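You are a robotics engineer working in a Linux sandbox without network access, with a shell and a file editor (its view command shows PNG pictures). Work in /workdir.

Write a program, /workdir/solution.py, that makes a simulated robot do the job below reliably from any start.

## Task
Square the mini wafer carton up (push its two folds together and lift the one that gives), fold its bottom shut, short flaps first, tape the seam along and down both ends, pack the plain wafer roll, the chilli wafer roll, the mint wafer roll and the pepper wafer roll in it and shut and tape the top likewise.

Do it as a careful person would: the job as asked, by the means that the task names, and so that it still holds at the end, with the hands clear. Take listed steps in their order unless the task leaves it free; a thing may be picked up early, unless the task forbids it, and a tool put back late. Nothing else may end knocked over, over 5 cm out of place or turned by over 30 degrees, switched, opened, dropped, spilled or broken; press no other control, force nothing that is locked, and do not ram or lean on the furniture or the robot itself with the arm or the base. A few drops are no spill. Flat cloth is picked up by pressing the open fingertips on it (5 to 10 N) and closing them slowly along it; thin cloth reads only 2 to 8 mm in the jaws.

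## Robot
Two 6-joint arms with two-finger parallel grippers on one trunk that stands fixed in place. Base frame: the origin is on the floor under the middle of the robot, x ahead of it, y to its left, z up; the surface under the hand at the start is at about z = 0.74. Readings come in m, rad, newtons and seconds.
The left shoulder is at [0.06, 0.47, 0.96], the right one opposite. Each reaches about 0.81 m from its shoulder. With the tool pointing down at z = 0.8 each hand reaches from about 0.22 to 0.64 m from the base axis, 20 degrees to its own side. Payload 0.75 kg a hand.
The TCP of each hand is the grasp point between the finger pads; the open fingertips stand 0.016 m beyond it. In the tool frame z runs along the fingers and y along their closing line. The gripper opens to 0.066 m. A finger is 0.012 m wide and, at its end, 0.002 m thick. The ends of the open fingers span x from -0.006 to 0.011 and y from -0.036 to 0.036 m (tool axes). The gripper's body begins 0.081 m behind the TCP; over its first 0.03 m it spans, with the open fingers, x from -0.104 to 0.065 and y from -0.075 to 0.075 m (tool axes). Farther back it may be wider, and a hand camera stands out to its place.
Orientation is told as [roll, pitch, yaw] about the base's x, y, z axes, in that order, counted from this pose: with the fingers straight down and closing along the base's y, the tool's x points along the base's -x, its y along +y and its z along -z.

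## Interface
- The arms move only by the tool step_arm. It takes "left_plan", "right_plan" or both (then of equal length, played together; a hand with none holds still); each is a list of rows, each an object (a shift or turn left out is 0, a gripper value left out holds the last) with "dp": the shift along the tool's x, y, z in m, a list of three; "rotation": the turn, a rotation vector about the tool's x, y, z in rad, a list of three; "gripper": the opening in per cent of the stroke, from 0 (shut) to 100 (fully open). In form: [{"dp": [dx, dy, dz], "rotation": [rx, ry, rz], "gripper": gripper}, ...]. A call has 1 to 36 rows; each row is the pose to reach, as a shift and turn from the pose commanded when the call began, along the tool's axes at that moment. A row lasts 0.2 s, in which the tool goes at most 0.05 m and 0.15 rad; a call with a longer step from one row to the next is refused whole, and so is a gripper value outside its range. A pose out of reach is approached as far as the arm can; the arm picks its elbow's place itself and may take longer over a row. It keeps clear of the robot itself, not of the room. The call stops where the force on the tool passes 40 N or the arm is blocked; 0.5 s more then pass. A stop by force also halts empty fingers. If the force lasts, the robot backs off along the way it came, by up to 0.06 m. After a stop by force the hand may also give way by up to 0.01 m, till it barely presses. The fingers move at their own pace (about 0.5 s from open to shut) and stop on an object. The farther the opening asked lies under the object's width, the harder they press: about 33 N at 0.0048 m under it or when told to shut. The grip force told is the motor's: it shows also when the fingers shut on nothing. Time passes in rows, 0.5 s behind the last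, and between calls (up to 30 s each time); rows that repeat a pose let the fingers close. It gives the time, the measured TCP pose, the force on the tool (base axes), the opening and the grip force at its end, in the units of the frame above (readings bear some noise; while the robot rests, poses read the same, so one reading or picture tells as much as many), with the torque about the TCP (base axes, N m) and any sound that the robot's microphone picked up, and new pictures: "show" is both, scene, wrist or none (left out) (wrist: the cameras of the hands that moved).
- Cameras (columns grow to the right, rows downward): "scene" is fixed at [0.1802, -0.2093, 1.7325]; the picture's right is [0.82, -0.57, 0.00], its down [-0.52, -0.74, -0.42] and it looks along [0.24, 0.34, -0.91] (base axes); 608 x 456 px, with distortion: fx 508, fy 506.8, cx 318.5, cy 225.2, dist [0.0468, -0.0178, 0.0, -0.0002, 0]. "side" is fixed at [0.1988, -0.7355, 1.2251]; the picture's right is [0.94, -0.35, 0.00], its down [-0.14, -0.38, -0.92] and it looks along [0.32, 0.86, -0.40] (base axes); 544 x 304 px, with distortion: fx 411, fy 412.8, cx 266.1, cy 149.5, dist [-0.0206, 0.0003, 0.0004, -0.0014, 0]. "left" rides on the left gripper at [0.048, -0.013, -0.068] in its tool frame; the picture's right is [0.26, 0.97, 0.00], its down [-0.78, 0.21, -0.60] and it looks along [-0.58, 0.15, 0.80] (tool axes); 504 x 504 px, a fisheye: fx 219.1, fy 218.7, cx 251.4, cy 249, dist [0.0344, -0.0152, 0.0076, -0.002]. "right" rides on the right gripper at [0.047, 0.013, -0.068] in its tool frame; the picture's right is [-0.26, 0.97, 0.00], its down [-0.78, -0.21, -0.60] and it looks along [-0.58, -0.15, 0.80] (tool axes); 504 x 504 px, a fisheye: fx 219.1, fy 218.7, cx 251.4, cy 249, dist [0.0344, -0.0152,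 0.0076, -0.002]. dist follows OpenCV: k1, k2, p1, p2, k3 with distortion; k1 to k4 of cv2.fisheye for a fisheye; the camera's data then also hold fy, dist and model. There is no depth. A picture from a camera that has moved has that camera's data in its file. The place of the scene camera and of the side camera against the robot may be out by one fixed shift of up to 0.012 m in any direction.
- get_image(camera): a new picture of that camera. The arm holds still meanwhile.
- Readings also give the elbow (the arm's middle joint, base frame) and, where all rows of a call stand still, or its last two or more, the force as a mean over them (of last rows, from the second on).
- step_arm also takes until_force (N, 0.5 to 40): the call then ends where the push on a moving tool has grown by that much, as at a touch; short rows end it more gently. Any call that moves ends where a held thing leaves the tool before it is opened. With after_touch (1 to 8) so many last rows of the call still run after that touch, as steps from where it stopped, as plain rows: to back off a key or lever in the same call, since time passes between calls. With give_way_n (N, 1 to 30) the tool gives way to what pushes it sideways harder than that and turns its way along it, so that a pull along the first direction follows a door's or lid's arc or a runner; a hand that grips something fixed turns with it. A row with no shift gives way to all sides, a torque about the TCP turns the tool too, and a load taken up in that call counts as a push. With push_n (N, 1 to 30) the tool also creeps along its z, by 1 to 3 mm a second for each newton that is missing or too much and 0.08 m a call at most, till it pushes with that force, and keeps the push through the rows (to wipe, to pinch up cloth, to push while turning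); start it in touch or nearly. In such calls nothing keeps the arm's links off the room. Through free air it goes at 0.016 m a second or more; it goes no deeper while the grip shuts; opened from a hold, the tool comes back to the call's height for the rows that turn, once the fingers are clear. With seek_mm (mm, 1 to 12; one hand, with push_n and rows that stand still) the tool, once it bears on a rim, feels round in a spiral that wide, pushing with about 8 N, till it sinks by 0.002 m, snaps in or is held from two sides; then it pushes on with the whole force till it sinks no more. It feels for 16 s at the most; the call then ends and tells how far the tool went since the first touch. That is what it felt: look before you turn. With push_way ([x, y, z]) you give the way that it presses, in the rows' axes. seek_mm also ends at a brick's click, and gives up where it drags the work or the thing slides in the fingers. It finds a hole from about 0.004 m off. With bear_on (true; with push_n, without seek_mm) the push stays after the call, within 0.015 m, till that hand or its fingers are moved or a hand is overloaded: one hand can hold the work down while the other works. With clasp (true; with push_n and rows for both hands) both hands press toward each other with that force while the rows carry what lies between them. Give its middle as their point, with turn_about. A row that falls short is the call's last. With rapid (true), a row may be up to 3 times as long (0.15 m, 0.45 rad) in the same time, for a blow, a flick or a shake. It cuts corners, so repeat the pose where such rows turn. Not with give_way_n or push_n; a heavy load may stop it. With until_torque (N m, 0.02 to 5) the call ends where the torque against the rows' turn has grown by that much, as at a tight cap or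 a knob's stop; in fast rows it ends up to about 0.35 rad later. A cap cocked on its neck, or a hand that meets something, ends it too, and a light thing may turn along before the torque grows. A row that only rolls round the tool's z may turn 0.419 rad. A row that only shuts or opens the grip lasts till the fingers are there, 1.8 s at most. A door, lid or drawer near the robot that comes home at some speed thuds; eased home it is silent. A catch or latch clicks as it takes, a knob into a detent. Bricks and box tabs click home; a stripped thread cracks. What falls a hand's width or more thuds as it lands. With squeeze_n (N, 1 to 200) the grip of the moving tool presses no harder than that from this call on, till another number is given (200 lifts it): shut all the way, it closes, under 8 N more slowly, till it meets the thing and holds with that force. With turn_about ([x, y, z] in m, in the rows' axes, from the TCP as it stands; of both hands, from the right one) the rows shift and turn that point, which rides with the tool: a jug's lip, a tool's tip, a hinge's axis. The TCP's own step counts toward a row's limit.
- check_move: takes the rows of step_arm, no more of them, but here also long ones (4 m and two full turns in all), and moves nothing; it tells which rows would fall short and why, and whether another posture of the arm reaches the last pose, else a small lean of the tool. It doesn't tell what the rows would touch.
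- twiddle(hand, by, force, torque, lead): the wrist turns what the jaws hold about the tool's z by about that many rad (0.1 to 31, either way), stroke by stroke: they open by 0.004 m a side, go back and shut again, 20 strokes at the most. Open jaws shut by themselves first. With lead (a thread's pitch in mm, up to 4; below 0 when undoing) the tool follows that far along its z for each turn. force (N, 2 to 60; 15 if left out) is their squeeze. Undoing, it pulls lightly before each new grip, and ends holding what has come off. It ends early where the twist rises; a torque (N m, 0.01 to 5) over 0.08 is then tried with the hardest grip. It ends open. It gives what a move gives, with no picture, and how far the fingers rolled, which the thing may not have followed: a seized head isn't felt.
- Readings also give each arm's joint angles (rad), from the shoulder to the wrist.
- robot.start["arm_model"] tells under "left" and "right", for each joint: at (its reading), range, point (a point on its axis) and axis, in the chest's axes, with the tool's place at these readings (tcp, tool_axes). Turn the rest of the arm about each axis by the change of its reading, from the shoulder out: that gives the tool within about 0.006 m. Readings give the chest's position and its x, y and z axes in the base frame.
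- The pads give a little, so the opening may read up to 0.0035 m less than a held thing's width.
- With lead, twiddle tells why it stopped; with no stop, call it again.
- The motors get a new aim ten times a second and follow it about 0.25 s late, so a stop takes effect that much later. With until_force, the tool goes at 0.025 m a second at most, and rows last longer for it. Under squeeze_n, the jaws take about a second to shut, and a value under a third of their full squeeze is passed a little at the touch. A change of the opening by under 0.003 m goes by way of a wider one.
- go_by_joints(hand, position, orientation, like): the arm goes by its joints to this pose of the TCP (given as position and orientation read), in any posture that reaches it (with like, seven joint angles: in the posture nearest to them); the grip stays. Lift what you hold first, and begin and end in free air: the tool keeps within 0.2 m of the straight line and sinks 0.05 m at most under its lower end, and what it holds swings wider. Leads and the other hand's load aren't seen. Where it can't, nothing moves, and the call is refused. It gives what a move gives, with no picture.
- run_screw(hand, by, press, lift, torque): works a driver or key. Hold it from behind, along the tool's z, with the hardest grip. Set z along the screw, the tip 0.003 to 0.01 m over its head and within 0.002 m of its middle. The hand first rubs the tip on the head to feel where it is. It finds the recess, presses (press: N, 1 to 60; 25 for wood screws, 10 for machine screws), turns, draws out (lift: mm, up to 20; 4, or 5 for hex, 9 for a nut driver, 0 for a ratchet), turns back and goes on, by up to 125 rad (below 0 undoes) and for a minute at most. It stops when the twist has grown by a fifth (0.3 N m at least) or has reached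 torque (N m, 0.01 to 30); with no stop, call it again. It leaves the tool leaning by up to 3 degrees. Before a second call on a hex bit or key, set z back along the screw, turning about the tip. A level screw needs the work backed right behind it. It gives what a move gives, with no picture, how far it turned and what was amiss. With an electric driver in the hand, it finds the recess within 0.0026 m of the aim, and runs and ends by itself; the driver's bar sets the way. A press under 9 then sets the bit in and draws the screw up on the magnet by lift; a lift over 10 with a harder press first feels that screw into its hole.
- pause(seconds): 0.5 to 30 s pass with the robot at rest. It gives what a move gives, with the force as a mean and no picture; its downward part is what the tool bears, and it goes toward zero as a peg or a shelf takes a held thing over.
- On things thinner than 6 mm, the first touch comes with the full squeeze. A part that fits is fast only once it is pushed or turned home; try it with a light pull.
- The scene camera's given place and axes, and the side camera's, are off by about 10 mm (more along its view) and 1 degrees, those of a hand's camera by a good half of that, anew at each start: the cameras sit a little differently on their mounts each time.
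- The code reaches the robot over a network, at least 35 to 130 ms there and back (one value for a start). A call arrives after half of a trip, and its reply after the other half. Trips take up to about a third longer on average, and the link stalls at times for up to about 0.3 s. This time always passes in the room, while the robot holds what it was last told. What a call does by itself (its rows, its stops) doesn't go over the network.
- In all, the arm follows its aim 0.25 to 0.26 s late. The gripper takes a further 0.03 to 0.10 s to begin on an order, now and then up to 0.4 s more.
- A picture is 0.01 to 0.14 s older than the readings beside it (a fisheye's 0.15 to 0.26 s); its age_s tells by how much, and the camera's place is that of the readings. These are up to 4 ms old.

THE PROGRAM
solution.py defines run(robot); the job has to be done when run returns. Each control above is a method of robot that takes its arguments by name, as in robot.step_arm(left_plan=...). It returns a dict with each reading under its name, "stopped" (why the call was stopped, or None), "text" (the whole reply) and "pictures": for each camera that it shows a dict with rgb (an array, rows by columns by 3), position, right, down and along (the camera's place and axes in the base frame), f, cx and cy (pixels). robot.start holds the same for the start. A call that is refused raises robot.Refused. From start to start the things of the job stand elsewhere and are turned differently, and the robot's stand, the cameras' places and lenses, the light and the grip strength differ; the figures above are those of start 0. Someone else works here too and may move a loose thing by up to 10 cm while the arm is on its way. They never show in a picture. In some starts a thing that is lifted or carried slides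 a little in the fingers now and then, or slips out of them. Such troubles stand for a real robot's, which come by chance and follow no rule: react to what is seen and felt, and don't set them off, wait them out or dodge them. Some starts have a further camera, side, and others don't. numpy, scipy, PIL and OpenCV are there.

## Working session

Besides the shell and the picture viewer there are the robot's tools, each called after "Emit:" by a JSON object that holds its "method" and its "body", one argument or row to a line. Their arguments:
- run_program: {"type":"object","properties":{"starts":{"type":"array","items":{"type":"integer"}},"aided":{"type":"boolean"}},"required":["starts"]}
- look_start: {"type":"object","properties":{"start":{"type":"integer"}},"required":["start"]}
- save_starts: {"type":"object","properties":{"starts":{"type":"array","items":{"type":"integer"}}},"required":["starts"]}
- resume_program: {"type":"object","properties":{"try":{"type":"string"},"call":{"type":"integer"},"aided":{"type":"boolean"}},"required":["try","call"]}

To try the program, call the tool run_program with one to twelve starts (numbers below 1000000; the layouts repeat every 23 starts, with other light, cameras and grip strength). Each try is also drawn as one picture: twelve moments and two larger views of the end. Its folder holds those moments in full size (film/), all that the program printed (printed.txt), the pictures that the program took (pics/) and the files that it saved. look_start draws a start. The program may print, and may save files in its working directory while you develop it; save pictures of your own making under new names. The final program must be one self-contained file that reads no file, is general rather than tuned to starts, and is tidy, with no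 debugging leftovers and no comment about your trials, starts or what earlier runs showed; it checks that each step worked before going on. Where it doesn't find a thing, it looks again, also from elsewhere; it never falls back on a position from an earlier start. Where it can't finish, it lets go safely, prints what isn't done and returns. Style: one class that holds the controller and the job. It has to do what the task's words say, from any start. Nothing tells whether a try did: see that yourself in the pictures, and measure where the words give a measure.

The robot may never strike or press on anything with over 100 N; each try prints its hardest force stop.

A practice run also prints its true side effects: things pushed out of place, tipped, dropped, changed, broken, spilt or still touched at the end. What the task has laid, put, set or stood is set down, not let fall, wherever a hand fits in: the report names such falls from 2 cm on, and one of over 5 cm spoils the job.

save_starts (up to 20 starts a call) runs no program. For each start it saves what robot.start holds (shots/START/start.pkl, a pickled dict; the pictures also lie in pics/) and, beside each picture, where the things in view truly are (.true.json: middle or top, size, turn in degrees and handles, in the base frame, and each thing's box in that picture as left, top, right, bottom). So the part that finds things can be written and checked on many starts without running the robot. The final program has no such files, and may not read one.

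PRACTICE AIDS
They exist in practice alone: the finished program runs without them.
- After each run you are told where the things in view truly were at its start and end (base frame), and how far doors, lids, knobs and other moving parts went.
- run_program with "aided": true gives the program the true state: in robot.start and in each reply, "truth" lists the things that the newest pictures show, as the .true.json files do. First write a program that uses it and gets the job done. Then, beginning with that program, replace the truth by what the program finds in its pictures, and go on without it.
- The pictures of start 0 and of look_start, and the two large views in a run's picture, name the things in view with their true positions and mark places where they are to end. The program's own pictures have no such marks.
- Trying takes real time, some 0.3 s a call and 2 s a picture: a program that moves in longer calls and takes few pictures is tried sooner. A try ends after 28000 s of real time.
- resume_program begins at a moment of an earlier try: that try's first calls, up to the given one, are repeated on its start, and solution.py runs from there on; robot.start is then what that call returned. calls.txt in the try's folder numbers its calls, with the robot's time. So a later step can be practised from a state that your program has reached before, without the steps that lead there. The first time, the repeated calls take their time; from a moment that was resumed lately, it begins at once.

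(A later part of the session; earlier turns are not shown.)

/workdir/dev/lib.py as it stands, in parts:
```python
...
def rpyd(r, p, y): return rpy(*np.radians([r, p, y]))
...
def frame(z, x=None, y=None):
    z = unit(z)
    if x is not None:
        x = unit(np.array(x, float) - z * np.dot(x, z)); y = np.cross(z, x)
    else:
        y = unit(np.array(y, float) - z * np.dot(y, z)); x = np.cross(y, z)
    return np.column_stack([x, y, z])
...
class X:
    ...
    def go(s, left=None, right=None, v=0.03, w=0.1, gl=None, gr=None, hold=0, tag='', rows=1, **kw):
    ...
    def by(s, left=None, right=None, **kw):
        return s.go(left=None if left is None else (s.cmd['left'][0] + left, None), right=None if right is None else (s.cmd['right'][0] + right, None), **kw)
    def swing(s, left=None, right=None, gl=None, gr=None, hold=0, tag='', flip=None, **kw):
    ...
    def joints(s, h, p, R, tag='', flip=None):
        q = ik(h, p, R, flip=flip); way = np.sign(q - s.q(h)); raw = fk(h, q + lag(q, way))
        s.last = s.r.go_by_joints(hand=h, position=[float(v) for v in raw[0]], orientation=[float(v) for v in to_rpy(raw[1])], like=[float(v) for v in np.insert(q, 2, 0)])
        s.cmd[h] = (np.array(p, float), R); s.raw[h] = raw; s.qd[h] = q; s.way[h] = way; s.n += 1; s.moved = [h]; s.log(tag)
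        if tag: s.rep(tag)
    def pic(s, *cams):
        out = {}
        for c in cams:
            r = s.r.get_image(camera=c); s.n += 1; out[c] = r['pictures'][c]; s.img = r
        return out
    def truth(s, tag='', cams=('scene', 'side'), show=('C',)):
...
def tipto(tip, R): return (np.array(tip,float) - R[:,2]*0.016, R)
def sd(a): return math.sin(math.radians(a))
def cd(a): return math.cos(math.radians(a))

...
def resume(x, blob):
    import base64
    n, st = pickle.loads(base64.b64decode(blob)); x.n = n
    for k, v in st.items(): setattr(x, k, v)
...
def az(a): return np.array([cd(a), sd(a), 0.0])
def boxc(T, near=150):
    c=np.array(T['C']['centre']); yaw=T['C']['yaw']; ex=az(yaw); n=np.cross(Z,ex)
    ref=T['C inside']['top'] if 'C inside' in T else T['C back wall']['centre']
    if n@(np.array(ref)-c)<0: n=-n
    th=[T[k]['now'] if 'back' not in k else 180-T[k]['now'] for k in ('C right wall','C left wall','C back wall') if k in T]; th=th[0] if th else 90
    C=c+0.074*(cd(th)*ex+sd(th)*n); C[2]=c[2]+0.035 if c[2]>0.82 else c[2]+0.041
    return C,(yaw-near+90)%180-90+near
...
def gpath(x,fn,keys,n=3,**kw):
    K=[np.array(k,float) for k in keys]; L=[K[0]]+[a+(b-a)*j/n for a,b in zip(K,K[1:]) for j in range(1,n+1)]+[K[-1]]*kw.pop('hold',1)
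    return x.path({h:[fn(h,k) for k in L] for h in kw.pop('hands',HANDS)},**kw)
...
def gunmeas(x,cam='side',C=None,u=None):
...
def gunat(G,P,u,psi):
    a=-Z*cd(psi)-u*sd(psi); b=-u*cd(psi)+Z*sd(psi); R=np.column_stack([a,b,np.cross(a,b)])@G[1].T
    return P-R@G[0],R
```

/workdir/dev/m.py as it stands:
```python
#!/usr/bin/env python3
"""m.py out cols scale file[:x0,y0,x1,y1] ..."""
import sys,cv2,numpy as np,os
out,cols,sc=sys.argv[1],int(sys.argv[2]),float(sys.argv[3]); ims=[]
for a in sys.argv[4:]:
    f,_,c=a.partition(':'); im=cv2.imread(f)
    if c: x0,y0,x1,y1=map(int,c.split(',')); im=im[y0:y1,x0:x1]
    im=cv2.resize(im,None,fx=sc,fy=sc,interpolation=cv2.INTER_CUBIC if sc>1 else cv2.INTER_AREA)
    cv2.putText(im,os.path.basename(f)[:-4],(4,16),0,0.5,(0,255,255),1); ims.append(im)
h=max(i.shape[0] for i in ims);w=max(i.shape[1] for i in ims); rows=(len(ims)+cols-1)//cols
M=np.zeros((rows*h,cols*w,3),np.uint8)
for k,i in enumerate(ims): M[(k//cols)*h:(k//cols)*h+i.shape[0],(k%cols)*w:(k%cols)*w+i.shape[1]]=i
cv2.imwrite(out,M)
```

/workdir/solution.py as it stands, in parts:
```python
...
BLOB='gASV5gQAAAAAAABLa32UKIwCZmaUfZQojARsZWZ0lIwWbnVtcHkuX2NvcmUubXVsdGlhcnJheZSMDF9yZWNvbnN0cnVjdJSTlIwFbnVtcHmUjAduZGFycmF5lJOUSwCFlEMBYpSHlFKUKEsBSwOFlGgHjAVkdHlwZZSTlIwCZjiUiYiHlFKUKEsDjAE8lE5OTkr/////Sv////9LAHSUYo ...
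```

```bash
cd /workdir; for r in 037 038 039 044; do echo "== $r"; sed -n '/^def run/,/^BLOB/p' runs/${r}_start15/solution.py | grep -v '^BLOB'; done; cat dev/geo.py; ls runs/044_start15
```

```text
== 037
def run(robot):
    x = X(robot); resume(x,BLOB)
    C,a=np.array([0.366,-0.063,0.889]),91
    OFF={'left':np.array([0.01,0.008,0.004]),'right':np.array([-0.004,0,0])}
    def f(h,k): return straddle(C+OFF[h],a,1 if h=='left' else -1,-1 if h=='left' else 1,k[0],k[1],s=k[2],z=k[3],th=k[4])
    k0=[0,0.066,-0.05,0.07,54]; k1=[0,0.066,-0.005,0.04,54]; k2=[0,0.066,0,0,54]
    x.by(left=[0,0.05,0.03],right=[0,-0.05,0.03],gl=100,gr=100)
    for h in HANDS: x.joints(h,*f(h,k0)[:2])
    gpath(x,f,[k0,k1,k2],n=4)
    gpath(x,f,[k2,k2],fl=[0,0,-10],fr=[0,0,-10],tag='short'); x.truth(cams=('side',))
    k3=[20,0.044,0,0,54]; k4=[35,0.028,0,0,54]; k5=[72,0.007,0,0,67]
    gpath(x,f,[k2,k3],n=6,tag='20'); x.truth(cams=('side',))
    gpath(x,f,[k3,k4],n=4,tag='35'); x.truth(cams=('side',))
    gpath(x,f,[k4,k5],n=6,tag='72'); x.truth()
    robot.pause(seconds=12); x.n+=1
    k6=[35,0.055,0,0,60]
    gpath(x,f,[k5,[50,0.03,0,0,63],k6],n=4,tag='back'); x.truth(cams=('side',))
    gpath(x,f,[k6,[35,0.055,-0.008,0.014,60],[35,0.055,-0.06,0.04,60]],n=3,fl=[0,0,0],fr=[0,0,0],ramp=2,tag='off'); x.truth()

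== 038
def run(robot):
    x = X(robot); resume(x,BLOB)
    C,a=np.array([0.365,-0.063,0.889]),91
    OFF={'left':np.array([0.01,0.008,0.004]),'right':np.array([-0.004,0,0])}
    e=az(a); w=az(a-90)
    def on(h,sg,b,r=0.052,off=0.004,th=45,s=0.0,tau=0):
        sd_=1 if h=='left' else -1
        R=rot(e*math.radians(sg*tau))@frame(-sd_*e*sd(th)-Z*cd(th),x=Z)
        return tipto(C+OFF[h]+e*s+sg*w*(0.076-r*sd(b)+off*cd(b))+Z*(0.004+r*cd(b)+off*sd(b)),R)
    x.by(left=[0,0.06,0.11],fl=[0,0,0],ramp=1)
    x.go(left=[on('left',-1,0,0.11,0.03,s=0.0),on('left',-1,0,0.055,0.03,s=0.0)],tag='preB'); 
    x.go(left=[on('left',-1,b,0.055,0.008,s=0.0) for b in (0,20,40)],v=0.01,hold=1,tag='B40'); x.truth(cams=('side',))
    x.go(left=[on('left',-1,b,0.05,s=0.0) for b in (65,90)],v=0.01,fl=[0,0,-12],hold=1,tag='B90'); x.truth(cams=('side',))
    f=lambda h,k: rimpose(C,a,-1,54,*k)+(k[2]/0.066*100,)
    k0=[8,12,0.066,-0.04,0.053,0.07]; k1=[8,12,0.066,-0.005,0.053,0.03]; k2=[8,12,0.066,0,0.053,0]; k3=[25,25,0.062,0,0.053,0]; k4=[37,34,0.045,0,0.053,0]; k5=[39,35,0.03,0,0.053,0]
    gpath(x,f,[k5,k4,k3],n=3,hands=['right'],fr=[0,0,0])
    gpath(x,f,[k3,[25,25,0.062,-0.06,0.053,0.045]],n=4,hands=['right'],tag='off'); x.truth(cams=('side',))
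    x.by(right=[0,0,0.08],gr=0)
    x.swing(right=on('right',1,20,0.10,0.02,s=-0.03))
    x.go(right=on('right',1,28,0.058,0.015,s=-0.03),tag='preA')
    x.go(right=[on('right',1,b,0.055,s=-0.03) for b in (35,50,70,90)],v=0.01,fr=[0,0,-8],hold=1,tag='A90'); x.truth()
    robot.pause(seconds=10); x.n+=1
    x.by(left=[0,0.0,0.09],right=[0,-0.0,0.09],fl=[0,0,0],fr=[0,0,0],ramp=1,tag='off'); x.truth()

== 039
def run(robot):
    x = X(robot); resume(x,BLOB)
    C0,a0=np.array([0.387,-0.063,0.889]),84; C1,a1=np.array([0.40,-0.09,0.889]),140
    OFF={'left':np.array([0.01,0.008,0.004]),'right':np.array([-0.004,0,0])}
    def f(h,k):
        t,gap,z=k; C=C0+(C1-C0)*t; a=a0+(a1-a0)*t; sg=1 if h=='left' else -1
        at=(84+30*t) if h=='left' else (84+26*t)
        return tipto(C+OFF[h]+sg*az(a)*(0.124+gap)+Z*z,frame(-sg*az(at)*sd(27)-Z*cd(27),x=Z))+(0,)
    gpath(x,f,[[0,0.0,0.11],[0,0.03,0.09],[0,0.025,-0.02],[0,-0.001,-0.02]],n=5,tag='clasp')
    gpath(x,f,[[0,-0.001,-0.02],[1,-0.001,-0.02]],n=16,tag='yaw')
    gpath(x,f,[[1,-0.001,-0.02],[1,0.02,-0.015],[1,0.02,0.1]],n=4,tag='off'); T=x.truth()
    C,a=boxc(T,140); print(C,a)
    H=np.array([0.295,-0.409,0.769]); G=H+0.04*az(10)+OFF['right']; RG=rpyd(0,0,10)
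    x.joints('right',G+Z*0.14,RG)
    x.go(right=(G-Z*0.005,RG),v=0.02,gr=100,hold=2); x.go(gr=0,hold=3,tag='grip')
    x.by(right=[0,0,0.05],v=0.01); x.by(right=[0.0,0.0,0.17],v=0.02)
    u=az(a)
    x.swing(right=gunpose(C-u*0.17+Z*0.06,u,0,ag=0.033,gam=31),hold=2,tag='hang'); guntruth(x,('side',))
    RL=frame(-u*sd(35)-Z*cd(35),x=-Z); P=C+OFF['left']+u*0.04
    x.joints("left",*tipto(P+Z*0.12,RL)); x.go(left=tipto(P+Z*0.06,RL),gl=85,hold=1)
    x.go(left=tipto(P+Z*0.008,RL),v=0.008,fl=[0,0,-20],hold=2,tag='hold'); x.truth()

== 044
def run(robot):
    x = X(robot); resume(x,BLOB); mock=x.r.__class__.__name__=='Mock'
    C,a=np.array([0.4015,-0.0909,0.8965]),136; u=az(a); r=0.015; W=Z*3.4; w=az(a-90)
    H=np.array([0.295,-0.409,0.769]); G=H+0.04*az(10)+[-0.004,0,0]; RG=rpyd(0,0,184)
    print(ik('right',G,RG))
    x.joints('right',G+Z*0.14,RG)
    x.go(right=(G-Z*0.005,RG),v=0.02,gr=100,hold=2); x.go(gr=0,hold=3,tag='grip')
    x.go(right=[(G+az(4)*0.2*(1-cd(t))+Z*0.2*sd(t),RG) for t in (10,20,30,40,50)],v=0.015,fr=W,hold=1,tag='tilt'); guntruth(x,('side',))
    x.by(right=[0,0,0.08],hold=1,tag='up'); guntruth(x,('side',))
    gam=48; A=np.array([cd(gam),0,sd(gam)]); B=np.array([0,-1.,0]); GG=(0.198*A-0.03*B,np.column_stack([A,B,np.cross(A,B)]))
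    x.swing(right=gunat(GG,C-u*0.17+Z*0.06,u,0),hold=2,tag='hang')
    if not mock: print(gunmeas(x,'side',C,u))
    RL=frame(-u*sd(35)-Z*cd(35),x=-Z); P=C+u*0.04-Z*0.0075
    x.joints("left",*tipto(P+Z*0.12,RL)); x.go(left=tipto(P+Z*0.06,RL),gl=100,hold=1); x.pic('left')
    x.go(left=tipto(P+Z*0.008,RL),v=0.008,fl=[0,0,-14],hold=2,tag='hold'); x.truth(); x.pic('left','right')

import numpy as np
def boxpts(x,y,z,n=(3,3,3)):
    return np.array([[a,b,c] for a in np.linspace(*x,n[0]) for b in np.linspace(*y,n[1]) for c in np.linspace(*z,n[2])])
def finger(sg,g,n=24):
    P=[]
    for L in np.linspace(0,0.09,n):
        w=0.006+0.135*L; t=min(0.002+0.27*L,0.026)
        for a in (-w,0,w):
            for b in (0,t): P.append([a,sg*(g/2+b),0.016-L])
    return np.array(P)
RAIL=boxpts((-0.03,0.03),(-0.075,0.075),(-0.111,-0.081),(4,16,3))
D405=boxpts((-0.104,-0.03),(-0.022,0.022),(-0.125,-0.081),(8,4,4))
FISH=boxpts((0.03,0.065),(-0.026,0.026),(-0.09,-0.062),(4,4,3))
MOTOR=boxpts((-0.03,0.03),(-0.03,0.03),(-0.2,-0.111),(3,3,6))
BODY=np.vstack([RAIL,D405,FISH,MOTOR])
def hand(g): return np.vstack([finger(1,g),finger(-1,g),BODY])
def rectdist(P,o,e1,l1,e2,l2):
    """distance of points from rectangle o+a e1+b e2, a in l1, b in l2"""
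    d=P-o; a=np.clip(d@e1,*l1); b=np.clip(d@e2,*l2)
    return np.linalg.norm(d-a[:,None]*e1-b[:,None]*e2,axis=1)
calls.txt
film
film.png
log.jsonl
pics
printed.txt
solution.py
truth.jsonl
```

View /workdir/start0/pics/000_scene.png

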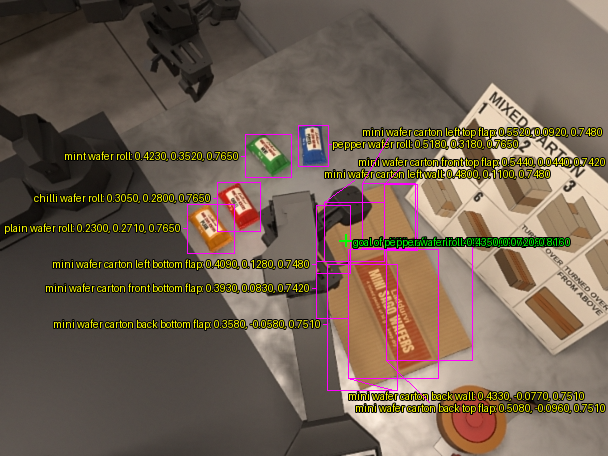

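View /workdir/runs/044_start15/film.png

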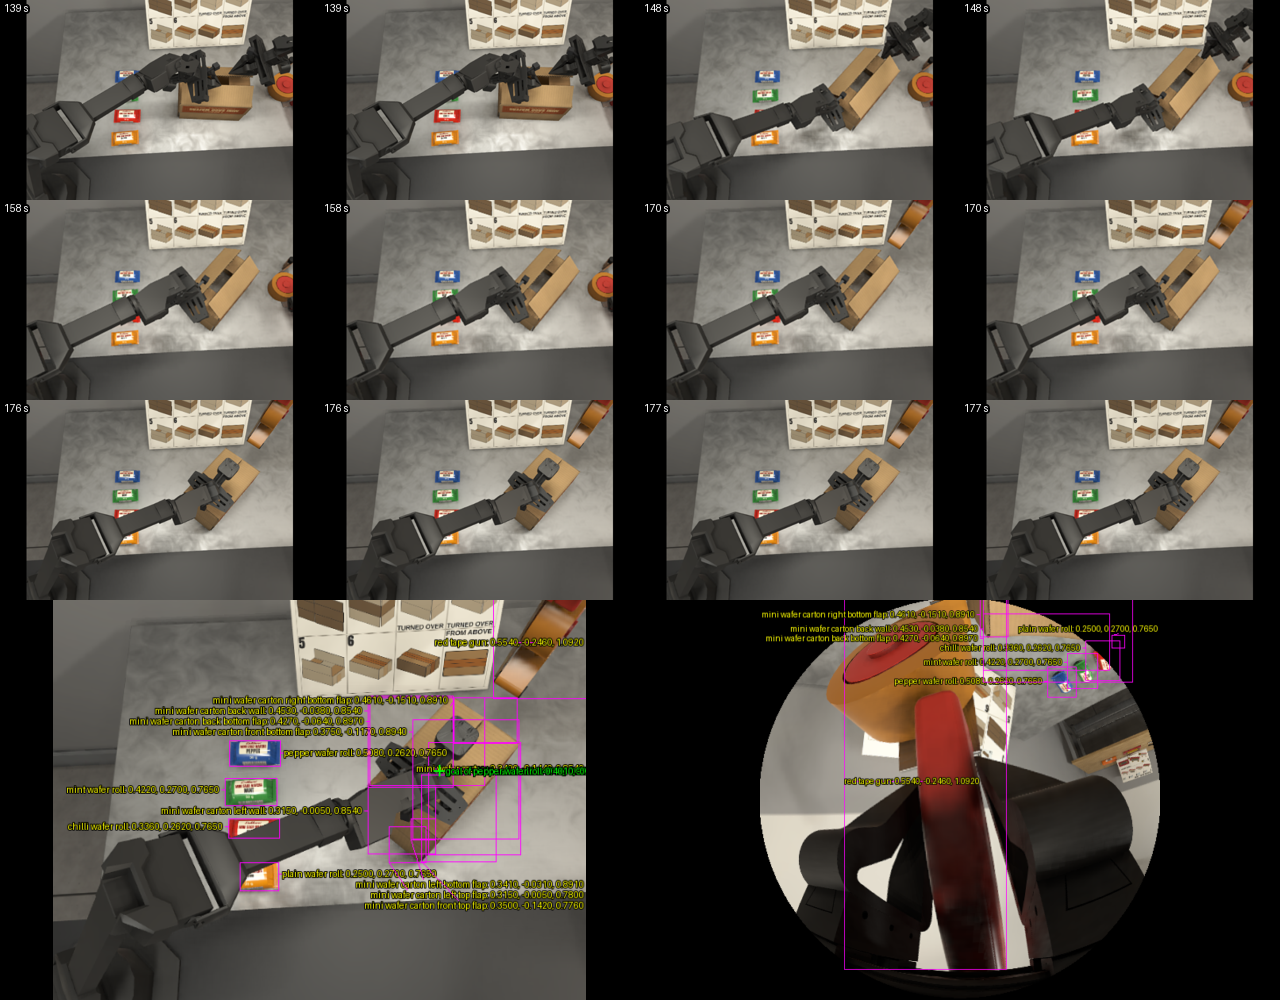

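```bash
cd /workdir; cat runs/044_start15/printed.txt | head -40; ls runs/044_start15/pics; ls tmp | tail -30; cat runs/039_start15/printed.txt | head -30
```

```text
[ 0.2462  0.2685  2.3824  0.      0.4907 -2.9652]
#93 grip |r 332,-404,766 e=2,-2,1 eR=0,-0,0 F=2,-0,6 g=22.1/22
#94 tilt |r 402,-398,922 e=0,-1,-0 eR=-0,-0,-0 F=-5,-2,-5 g=21.6/22
   side red tape gun [0.447, -0.376, 0.877] 6.0 52 [0.738, 1.017] [[0.392, -0.399, 0.951]] psi 25.4
#96 up |r 403,-400,1000 e=1,-2,-2 eR=-0,0,-0 F=0,1,-7 g=21.8/22
   side red tape gun [0.448, -0.377, 0.955] 7.0 52 [0.815, 1.095] [[0.393, -0.401, 1.029]] psi 25.4
#98 hang |r 545,-229,1157 e=-0,1,2 eR=0,0,-0 F=-5,-2,-7 g=21.8/22
   roller s,l,z [-173.   -0.   57.] psi 0 lat -3 twist 0.7 M [0.01, 0.1, 0.05]
(array([0.1367, 0.0255, 0.1513]), array([[ 0.6306, -0.0077,  0.776 ],
       [-0.0122, -0.9999, -0.    ],
       [ 0.776 , -0.0095, -0.6307]]))
#103 hold |l 362,-56,916 e=-4,1,5 eR=-0,0,0 F=-3,3,29 g=64.8/0
#105  walls r/b/l ?/90.1/89.9 bottom f/b/l/r 90.3/85.8/90/90 top f/b/l/r 3/-1.9/0/? | C [0.349, -0.144, 0.854] yaw -45.0 tilt 90
124_side.json
124_side.png
130_side.json
130_side.png
132_side.json
132_side.png
135_side.json
135_side.png
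138_left.json
138_left.png
140_scene.json
140_scene.png
141_side.json
141_side.png
142_left.json
142_left.png
143_right.json
143_right.png
a.png
b.png
g.py
ik1.py
k.py
mont.py
r.py
s0_left.png
s0_right.png
s0_scene.png
s0_side.png
sc0.png
sc12.png
sc18.png
sc6.png
st.py
st2.py
st3.py
t.py
#86 clasp |l 413,79,886 e=2,4,-2 eR=1,-0,0 F=-4,8,-0 g=0.1/0 |r 370,-196,882 e=1,-3,-1 eR=-0,-0,-0 F=-3,-6,0 g=0.0/17
#87 yaw |l 306,7,882 e=-7,3,-5 eR=1,1,-1 F=-7,10,-0 g=0.1/0 |r 501,-187,883 e=9,-11,-0 eR=-1,-1,-1 F=0,-8,-0 g=0.0/17
#88 off |l 296,16,1007 e=-1,-1,-0 eR=0,0,-0 F=0,0,-3 g=0.1/0 |r 509,-190,1004 e=0,-1,1 eR=-0,-0,-0 F=-2,0,-3 g=0.0/17
#90  walls r/b/l 89.9/90.1/89.9 bottom f/b/l/r 52/52/87/87 top f/b/l/r ?/1.2/0/-0 | C [0.35, -0.144, 0.854] yaw -44.0 tilt 90
[ 0.4015 -0.0909  0.889 ] 136.0
#93 grip |r 332,-404,765 e=1,-2,1 eR=0,-0,-0 F=1,-0,8 g=22.4/22
#96 hang |r 545,-229,1139 e=-0,1,-8 eR=-0,1,0 F=-4,-1,-5 g=21.6/21
   side red tape gun [0.563, -0.238, 1.073] 50.0 97 [0.917, 1.229] [[0.542, -0.235, 1.166]] psi 1.5
#100 hold |l 371,-44,909 e=-5,5,-5 eR=2,0,-1 F=-4,3,34 g=57.0/2
#102  walls r/b/l 89.9/90.1/89.9 bottom f/b/l/r 52.6/52.5/93/87.1 top f/b/l/r ?/-3.7/0/? | C [0.332, -0.167, 0.854] yaw -40.0 tilt 90
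```

```bash
cd /workdir; cp dev/e1.py dev/e_pass.py; cat > dev/e1.py <<'EOF'
def run(robot):
    x = X(robot); resume(x,BLOB); mock=x.r.__class__.__name__=='Mock'
    C0,a0=np.array([0.387,-0.063,0.889]),84; C1,a1=np.array([0.37,-0.10,0.889]),149
    OFF={'left':np.array([0.01,0.008,0.004]),'right':np.array([-0.004,0,0])}
    def f(h,k):
        t,gap,z=k; C=C0+(C1-C0)*t; a=a0+(a1-a0)*t; sg=1 if h=='left' else -1
        at=(84+36*t) if h=='left' else (84+30*t)
        return tipto(C+OFF[h]+sg*az(a)*(0.124+gap)+Z*z,frame(-sg*az(at)*sd(27)-Z*cd(27),x=Z))+(0,)
    gpath(x,f,[[0,0.0,0.11],[0,0.03,0.09],[0,0.025,-0.02],[0,-0.001,-0.02]],n=5)
    gpath(x,f,[[0,-0.001,-0.02],[1,-0.001,-0.02]],n=16)
    gpath(x,f,[[1,-0.001,-0.02],[1,0.02,-0.015],[1,0.02,0.1]],n=4); T=x.truth()
    C,a=boxc(T,140); print(C,a)
    if mock: C,a=C1,145
    C[2]=0.8965; u=az(a); r=0.015; W=Z*3.4; w=az(a-90)
    H=np.array([0.295,-0.409,0.769]); G=H+0.04*az(10)+[-0.004,0,0]; RG=rpyd(0,0,184)
    x.joints('right',G+Z*0.14,RG)
    x.go(right=(G-Z*0.005,RG),v=0.02,gr=100,hold=2); x.go(gr=0,hold=3,tag='grip')
    x.go(right=[(G+az(4)*0.2*(1-cd(t))+Z*0.2*sd(t),RG) for t in (10,20,30,40,50)],v=0.015,fr=W,hold=1)
    x.by(right=[0,0,0.08],hold=1)
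    gam=51; A=np.array([cd(gam),0,sd(gam)]); B=np.array([0,-1.,0]); GG=(0.198*A-0.03*B,np.column_stack([A,B,np.cross(A,B)]))
    x.swing(right=gunat(GG,C-u*0.18+Z*0.06,u,0),hold=2,tag='hang')
    if not mock: print(gunmeas(x,'side',C,u))
    RL=frame(-u*sd(35)-Z*cd(35),x=-Z); P=C+u*0.04-Z*0.0075
    x.joints("left",*tipto(P+Z*0.12,RL)); x.go(left=tipto(P+Z*0.06,RL),gl=100,hold=1); x.pic('left')
    x.go(left=tipto(P+Z*0.008,RL),v=0.008,fl=[0,0,-14],hold=2,tag='hold'); x.truth(); x.pic('left')
EOF
python3 dev/mk.py dev/e1.py 38 85
```

```text
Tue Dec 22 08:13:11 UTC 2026
/workdir/runs/038_start15 85 83 off None
DRY FAIL RuntimeError('reach  left row 14/18 p=[ 0.2836 -0.0032  0.8873] q=[ 1.1302  0.3987  1.6879 -0.0037  0.5838  3.1486] from [1.098  0.3849 1.7107 0.0558 0.5764 3.035 ]') 10
```

```bash
cd /workdir; python3 - <<'EOF'
s=open('dev/e1.py').read()
s=s.replace("at=(84+36*t) if h=='left' else (84+30*t)","at=(84+50*t) if h=='left' else (84+30*t)").replace("-Z*cd(27),x=Z))","-Z*cd(27),x=-Z if h=='left' else Z))")
s=s.replace("    gpath(x,f,[[0,0.0,0.11],[0,0.03,0.09]","    x.joints('left',*f('left',[0,0.0,0.11])[:2])\n    gpath(x,f,[[0,0.0,0.11],[0,0.03,0.09]")
open('dev/e1.py','w').write(s)
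EOF
python3 dev/mk.py dev/e1.py 38 85
```

```text
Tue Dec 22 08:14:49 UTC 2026
/workdir/runs/038_start15 85 83 off None
dry run ok
```

Emit:
{"method": "resume_program", "body": {
  "try": "runs/038_start15",
  "call": 85,
  "aided": true
}}

```text
start 15: the program ran to its end; ended at 178 s after 20 calls; force stops 0; side effects: mixed case back bottom is still touched; mixed case front bottom is still touched; tape gun is still touched; picture: runs/045_start15/film.png
truly, at the start (base frame, m): mini wafer carton middle [0.365, 0.032, 0.742], turned -90.0 degrees; plain wafer roll middle [0.25, 0.27, 0.765], turned -88.0 degrees; mini wafer carton inside top [0.33, 0.032, 0.816], turned -90.0 degrees; chilli wafer roll middle [0.336, 0.262, 0.765], turned -93.0 degrees; mint wafer roll middle [0.422, 0.27, 0.765], turned -89.0 degrees; pepper wafer roll middle [0.508, 0.262, 0.765], turned -92.0 degrees; mini wafer carton front bottom flap middle [0.287, 0.032, 0.742], turned to 0.0 degrees (shut 90.0, open 0.0); mini wafer carton back bottom flap middle [0.287, -0.112, 0.751], turned to 0.0 degrees (shut 90.0, open 0.0); mini wafer carton left bottom flap middle [0.291, 0.08, 0.748], turned to 0.0 degrees (shut 90.0, open 0.0); mini wafer carton back wall middle [0.365, -0.112, 0.751], turned to 178.0 degrees (shut 90.0, open 0.0); mini wafer carton left wall middle [0.365, 0.08, 0.748], turned to 2.0 degrees (shut 90.0, open 0.0); mini wafer carton front top flap middle [0.443, 0.032, 0.742], turned to 0.0 degrees (shut 90.0, open 0.0); mini wafer carton back top flap middle [0.443, -0.112, 0.751], turned to 0.0 degrees (shut 90.0, open 0.0); mini wafer carton left top flap middle [0.439, 0.08, 0.748], turned to 0.0 degrees (shut 90.0, open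 0.0)
truly, at the end (base frame, m): mini wafer carton middle [0.327, -0.155, 0.854], turned -38.0 degrees; plain wafer roll middle [0.25, 0.27, 0.765], turned -88.0 degrees; mini wafer carton inside top [0.372, -0.097, 0.888], turned -38.0 degrees; chilli wafer roll middle [0.336, 0.262, 0.765], turned -93.0 degrees; mint wafer roll middle [0.422, 0.27, 0.765], turned -89.0 degrees; pepper wafer roll middle [0.508, 0.262, 0.765], turned -92.0 degrees; mini wafer carton left bottom flap middle [0.305, -0.045, 0.891], turned to 90.0 degrees (shut 90.0, open 0.0); mini wafer carton front bottom flap middle [0.349, -0.126, 0.894], turned to 90.3 degrees (shut 90.0, open 0.0); mini wafer carton back bottom flap middle [0.395, -0.067, 0.898], turned to 84.8 degrees (shut 90.0, open 0.0); red tape gun middle [0.551, -0.24, 1.092], turned -115.0 degrees; mini wafer carton left wall middle [0.275, -0.022, 0.854], turned to 89.9 degrees (shut 90.0, open 0.0); mini wafer carton back wall middle [0.417, -0.037, 0.854], turned to 90.1 degrees (shut 90.0, open 0.0); mini wafer carton right bottom flap middle [0.439, -0.148, 0.891], turned to 90.0 degrees (shut 90.0, open 0.0); mini wafer carton left top flap middle [0.276, -0.022, 0.78], turned to 0.0 degrees (shut 90.0, open 0.0); mini wafer carton back top flap middle [0.419, -0.036, 0.776], turned to -2.8 degrees (shut 90.0, open 0.0); mini wafer carton right wall middle [0.469, -0.171, 0.854], turned to 89.9 degrees (shut 90.0, open 0.0)
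truly, parts that move: mini wafer carton front bottom flap turns from 90 (shut) to 0 (open) degrees: 0 at the start, 0 to 90.3 on the way, 90.3 at the end; mini wafer carton back bottom flap turns from 90 (shut) to 0 (open) degrees: 0 at the start, 0 to 84.8 on the way, 84.8 at the end; mini wafer carton left bottom flap turns from 90 (shut) to 0 (open) degrees: 0 at the start, 0 to 90 on the way, 90 at the end; mini wafer carton back wall turns from 90 (shut) to 0 (open) degrees: 178 at the start, 90.1 to 178 on the way, 90.1 at the end; mini wafer carton left wall turns from 90 (shut) to 0 (open) degrees: 2 at the start, 2 to 89.9 on the way, 89.9 at the end; mini wafer carton front top flap turns from 90 (shut) to 0 (open) degrees: 0 at the start, -0.2 to 0 on the way, -0.2 at the end; mini wafer carton back top flap turns from 90 (shut) to 0 (open) degrees: 0 at the start, -2.8 to 1.8 on the way, -2.8 at the end; mini wafer carton left top flap turns from 90 (shut) to 0 (open) degrees: 0 at the start, 0 to 0 on the way, 0 at the end
#91  walls r/b/l 89.9/90.1/89.9 bottom f/b/l/r 52/51.9/87/87 top f/b/l/r -0.2/1.2/0/? | C [0.329, -0.158, 0.854] yaw -36.0 tilt 90
[ 0.3726 -0.0982  0.889 ] 144.0
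#94 grip |r 331,-403,766 e=1,-1,2 eR=0,-0,1 F=0,0,3 g=22.0/22
#97 hang |r 542,-221,1156 e=-0,1,2 eR=-0,0,-0 F=-5,-2,-7 g=22.0/22
   roller s,l,z [-181.   10.   57.] psi 0 lat -0 twist 0.2 M [0.02, 0.1, 0.03]
(array([0.1354, 0.0276, 0.1509]), array([[ 0.6268, -0.0018,  0.7792],
       [-0.0028, -1.    ,  0.    ],
       [ 0.7791, -0.0022, -0.6268]]))
#102 hold |l 332,-68,914 e=-1,2,3 eR=0,-0,1 F=-3,2,27 g=64.6/0
#104  walls r/b/l 89.9/90.1/89.9 bottom f/b/l/r 90.3/84.8/90/90 top f/b/l/r ?/-2.8/0/? | C [0.327, -0.155, 0.854] yaw -38.0 tilt 90
```

```bash
cd /workdir; cat > dev/e1.py <<'EOF'
def run(robot):
    x = X(robot); resume(x,BLOB); mock=x.r.__class__.__name__=='Mock'
    C,a=np.array([0.372,-0.097,0.8965]),142; u=az(a); r=0.015; W=Z*3.4; w=az(a-90)
    G=(np.array([0.1354,0.0276,0.1509]),np.array([[0.6268,-0.0018,0.7792],[-0.0028,-1,0],[0.7791,-0.0022,-0.6268]]))
    m=(lambda: G) if mock else lambda: gunmeas(x,'side',C,u)
    g=lambda s,z,psi: gunat(G,C+u*s+Z*z,u,psi)
    e=0.1236
    x.go(right=[g(-e-r-0.03,0.03,-10),g(-e-r-0.015,-0.05,-10)],v=0.015,hold=1); G=m()
    x.go(right=g(-e-r,-0.05,-10),fr=W+u*4,v=0.005,hold=2,tag='wall'); m()
    x.go(right=g(-e-r,-0.005,-10),v=0.006)
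    x.go(right=g(-e-r,0.022,-10),fr=W+Z*2,v=0.006)
    x.go(right=g(-e-0.002,0.02,-10),fr=W+u*2,v=0.006,hold=1)
    x.go(right=g(-e+0.004,r,-10),fr=W+u*1-Z*4,v=0.004,hold=1,tag='down'); m()
    x.go(right=g(-0.015,r,0),v=0.008,hold=1,tag='top2'); m()
    x.by(left=Z*0.05+u*0.02,fl=[0,0,0],ramp=2)
    RL=frame(-az(80)*sd(50)-Z*cd(50),x=Z); P=C+w*0.058+u*0.0
    x.by(left=[0,0.08,0.03],gl=0)
    x.swing(left=tipto(P+Z*0.05+w*0.03+u*0.03,RL)); x.go(left=tipto(P+Z*0.02,RL)); x.go(left=tipto(P+Z*0.004,RL),v=0.008,fl=[0,0,-10],hold=1,tag='side')
    x.go(right=g(0.05,r,15),v=0.008,hold=1); m()
    x.go(right=g(0.115,r,40),v=0.008,w=0.05,hold=1,tag='top4'); m()
    x.go(right=g(e+r+0.008,r,55),fr=W+u*2,v=0.006,w=0.05,hold=1,tag='out'); m()
    x.go(right=g(e+r+0.006,-0.012,58),fr=W-Z*1,v=0.006,hold=1)
    x.go(right=g(e+r,-0.018,58),fr=W-u*4-Z*1,v=0.004,hold=1,tag='wall'); m()
    x.go(right=g(e+r,-0.065,58),v=0.006,hold=1,tag='wall2'); m(); x.truth()
EOF
python3 dev/mk.py dev/e1.py 45 105
```

```text
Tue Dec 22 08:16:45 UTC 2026
/workdir/runs/045_start15 105 102 hold None
dry run ok
```

Emit:
{"method": "resume_program", "body": {
  "try": "runs/045_start15",
  "call": 105,
  "aided": true
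}}

```text
start 15: the program ran to its end; ended at 222 s after 29 calls; force stops 0; side effects: mixed case back bottom is still touched; tape gun is still touched; tape gun does not stay where it was left; picture: runs/046_start15/film.png
truly, at the start (base frame, m): mini wafer carton middle [0.365, 0.032, 0.742], turned -90.0 degrees; plain wafer roll middle [0.25, 0.27, 0.765], turned -88.0 degrees; mini wafer carton inside top [0.33, 0.032, 0.816], turned -90.0 degrees; chilli wafer roll middle [0.336, 0.262, 0.765], turned -93.0 degrees; mint wafer roll middle [0.422, 0.27, 0.765], turned -89.0 degrees; pepper wafer roll middle [0.508, 0.262, 0.765], turned -92.0 degrees; mini wafer carton front bottom flap middle [0.287, 0.032, 0.742], turned to 0.0 degrees (shut 90.0, open 0.0); mini wafer carton back bottom flap middle [0.287, -0.112, 0.751], turned to 0.0 degrees (shut 90.0, open 0.0); mini wafer carton left bottom flap middle [0.291, 0.08, 0.748], turned to 0.0 degrees (shut 90.0, open 0.0); mini wafer carton back wall middle [0.365, -0.112, 0.751], turned to 178.0 degrees (shut 90.0, open 0.0); mini wafer carton left wall middle [0.365, 0.08, 0.748], turned to 2.0 degrees (shut 90.0, open 0.0); mini wafer carton front top flap middle [0.443, 0.032, 0.742], turned to 0.0 degrees (shut 90.0, open 0.0); mini wafer carton back top flap middle [0.443, -0.112, 0.751], turned to 0.0 degrees (shut 90.0, open 0.0); mini wafer carton left top flap middle [0.439, 0.08, 0.748], turned to 0.0 degrees (shut 90.0, open 0.0)
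truly, at the end (base frame, m): mini wafer carton middle [0.328, -0.152, 0.854], turned -38.0 degrees; plain wafer roll middle [0.25, 0.27, 0.765], turned -88.0 degrees; mini wafer carton inside top [0.373, -0.093, 0.889], turned -38.0 degrees; chilli wafer roll middle [0.336, 0.262, 0.765], turned -93.0 degrees; mint wafer roll middle [0.422, 0.27, 0.765], turned -89.0 degrees; pepper wafer roll middle [0.508, 0.262, 0.765], turned -92.0 degrees; mini wafer carton back bottom flap middle [0.396, -0.063, 0.894], turned to 90.3 degrees (shut 90.0, open 0.0); mini wafer carton back wall middle [0.419, -0.034, 0.854], turned to 90.0 degrees (shut 90.0, open 0.0); red tape gun middle [0.198, 0.036, 0.933], turned -41.0 degrees; mini wafer carton front bottom flap middle [0.35, -0.123, 0.894], turned to 90.1 degrees (shut 90.0, open 0.0); mini wafer carton left bottom flap middle [0.306, -0.041, 0.891], turned to 90.0 degrees (shut 90.0, open 0.0); mini wafer carton right bottom flap middle [0.44, -0.145, 0.891], turned to 90.0 degrees (shut 90.0, open 0.0); mini wafer carton back top flap middle [0.419, -0.034, 0.776], turned to -0.2 degrees (shut 90.0, open 0.0); mini wafer carton left wall middle [0.277, -0.018, 0.854], turned to 90.0 degrees (shut 90.0, open 0.0); mini wafer carton right wall middle [0.469, -0.167, 0.854], turned to 90.0 degrees (shut 90.0, open 0.0); mini wafer carton left top flap middle [0.277, -0.018, 0.78], turned to 0.2 degrees (shut 90.0, open 0.0)
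truly, parts that move: mini wafer carton front bottom flap turns from 90 (shut) to 0 (open) degrees: 0 at the start, 0 to 90.3 on the way, 90.1 at the end; mini wafer carton back bottom flap turns from 90 (shut) to 0 (open) degrees: 0 at the start, 0 to 90.3 on the way, 90.3 at the end; mini wafer carton left bottom flap turns from 90 (shut) to 0 (open) degrees: 0 at the start, 0 to 90 on the way, 90 at the end; mini wafer carton back wall turns from 90 (shut) to 0 (open) degrees: 178 at the start, 90 to 178 on the way, 90 at the end; mini wafer carton left wall turns from 90 (shut) to 0 (open) degrees: 2 at the start, 2 to 90 on the way, 90 at the end; mini wafer carton front top flap turns from 90 (shut) to 0 (open) degrees: 0 at the start, -0.2 to 4 on the way, 1.1 at the end; mini wafer carton back top flap turns from 90 (shut) to 0 (open) degrees: 0 at the start, -2.8 to 1.8 on the way, -0.2 at the end; mini wafer carton left top flap turns from 90 (shut) to 0 (open) degrees: 0 at the start, 0 to 0.2 on the way, 0.2 at the end
   roller s,l,z [-153.    1.  -54.] psi -10 lat 0 twist 0.3 M [-0.02, 0.06, 0.03]
#108 wall |r 536,-210,1037 e=-2,3,-3 eR=-1,-0,1 F=7,-0,-3 g=21.7/22
   roller s,l,z [-140.   -0.  -54.] psi -9 lat 0 twist 1.1 M [-0.24, -0.5, -0.02]
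#113 down |r 520,-201,1105 e=-2,1,-1 eR=-0,0,-0 F=5,2,1 g=21.7/22
   T: heard: rip
   roller s,l,z [-118.    2.   14.] psi -10 lat 0 twist 0.4 M [0.17, 0.09, -0.02]
#115 top2 |r 411,-115,1115 e=-2,1,2 eR=0,0,-0 F=4,3,5 g=21.7/22
   T: heard: rip, rip, rip
   roller s,l,z [-12.   3.  15.] psi -1 lat 0 twist -0.0 M [0.14, 0.23, 0.02]
#121 side |l 408,-40,915 e=-2,-1,4 eR=-0,-0,-0 F=3,-1,17 g=0.2/16
   roller s,l,z [45.  4. 17.] psi 15 lat 1 twist 0.6 M [0.01, -0.14, 0.07]
#124 top4 |r 202,49,1083 e=-1,1,-1 eR=-1,-0,0 F=1,-5,-1 g=21.8/22
   T: heard: rip, rip
   roller s,l,z [98.  7. 18.] psi 44 lat 2 twist 3.1 M [-0.12, -0.38, 0.12]
#126 out |r 140,95,1048 e=-6,2,-2 eR=1,1,0 F=1,-8,-5 g=21.6/22
   T: heard: rip
   roller s,l,z [148.   7.   7.] psi 53 lat 1 twist 0.0 M [0.3, 0.32, 0.04]
#129 wall |r 149,92,1005 e=2,-1,-4 eR=1,1,-1 F=-3,10,-4 g=22.4/21
   roller s,l,z [138.   6. -36.] psi 53 lat 2 twist -3.3 M [0.38, 0.44, -0.08]
#131 wall2 |r 150,91,958 e=4,-2,-4 eR=1,1,-1 F=-2,1,-4 g=22.7/22
   roller s,l,z [138.   6. -84.] psi 53 lat 2 twist -3.7 M [0.39, 0.53, -0.12]
#134  walls r/b/l 90/90/90 bottom f/b/l/r 90.1/90.3/90/90 top f/b/l/r ?/-0.2/0.2/? | C [0.328, -0.152, 0.854] yaw -38.0 tilt 90
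```

```bash
cd /workdir; ls runs/046_start15/pics | tail -8; f=$(ls runs/046_start15/pics/*side.png | tail -4); python3 dev/m.py tmp/a.png 2 1.3 $f
```

```text
170_side.json
170_side.png
172_side.json
172_side.png
173_scene.json
173_scene.png
174_side.json
174_side.png
```

View /workdir/tmp/a.png

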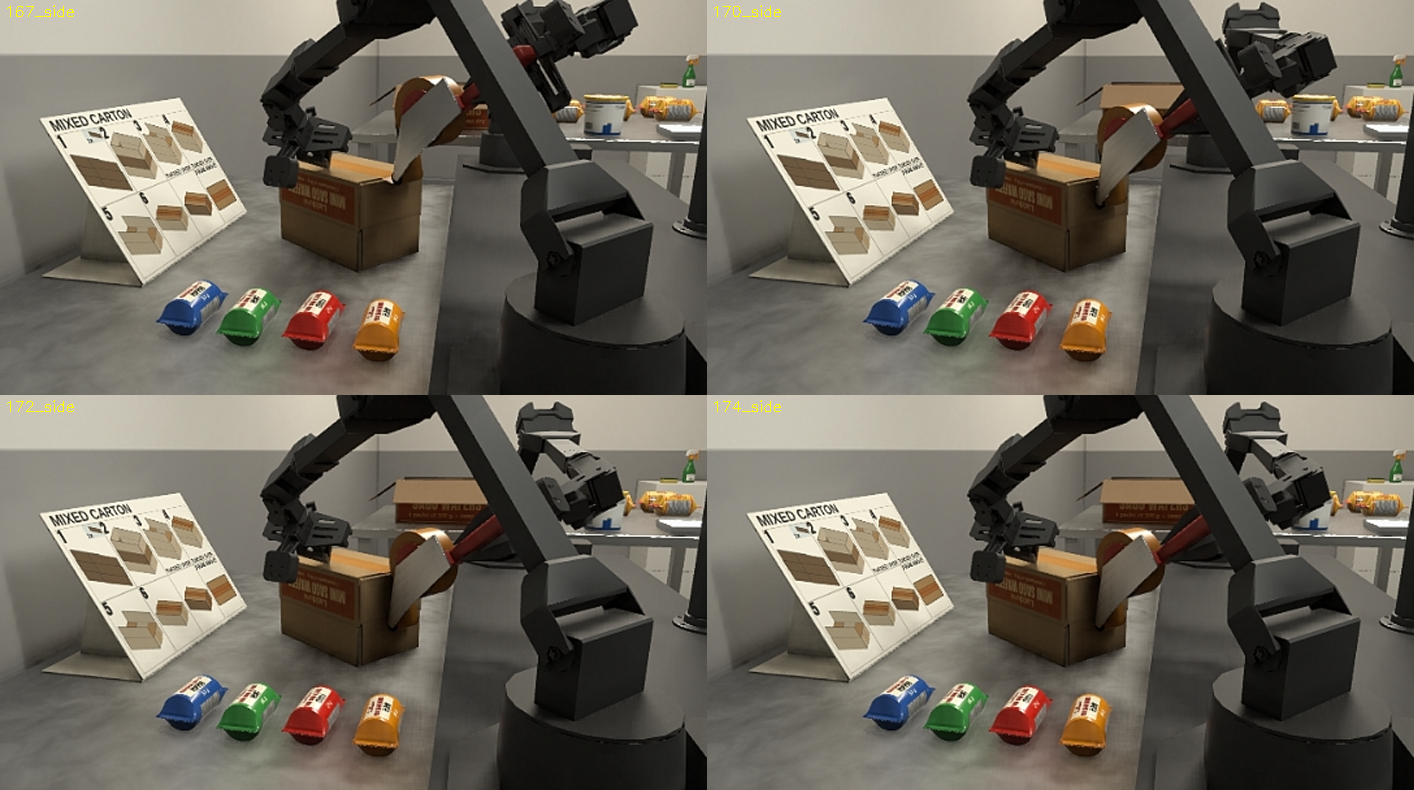

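```bash
cd /workdir; p=runs/046_start15/pics; python3 dev/m.py tmp/a.png 3 3.2 $p/167_side.png:230,70,380,230 $p/170_side.png:230,70,380,230 $p/174_side.png:230,70,380,230; cat runs/046_start15/calls.txt | tail -8 | cut -c1-200
cat > dev/e1.py <<'EOF'
def run(robot):
    x = X(robot); resume(x,BLOB); mock=x.r.__class__.__name__=='Mock'
    C,a=np.array([0.373,-0.094,0.8965]),142; u=az(a); r=0.015; W=Z*3.4; w=az(a-90)
    G=(np.array([0.1354,0.0276,0.1509]),np.array([[0.6268,-0.0018,0.7792],[-0.0028,-1,0],[0.7791,-0.0022,-0.6268]]))
    m=(lambda: G) if mock else lambda: gunmeas(x,'side',C,u)
    g=lambda s,z,psi: gunat(G,C+u*s+Z*z,u,psi)
    e=0.1236
    for psi in (50,43,36,30):
        x.go(right=g(e+r,-0.065,psi),v=0.006,w=0.04,hold=2,tag=f'psi{psi}'); m()
    x.go(right=g(e+r+0.03,-0.06,30),fr=W,v=0.006,hold=2,tag='away'); m()
EOF
python3 dev/mk.py dev/e1.py 46 134
```

```text
127 215.1 s get_image
128 217.2 s step_arm
129 218.6 s step_arm
130 218.7 s get_image
131 221.1 s step_arm
132 221.2 s get_image
133 221.4 s get_image
134 221.5 s get_image
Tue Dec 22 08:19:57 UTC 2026
/workdir/runs/046_start15 134 131 wall2 None
dry run ok
```

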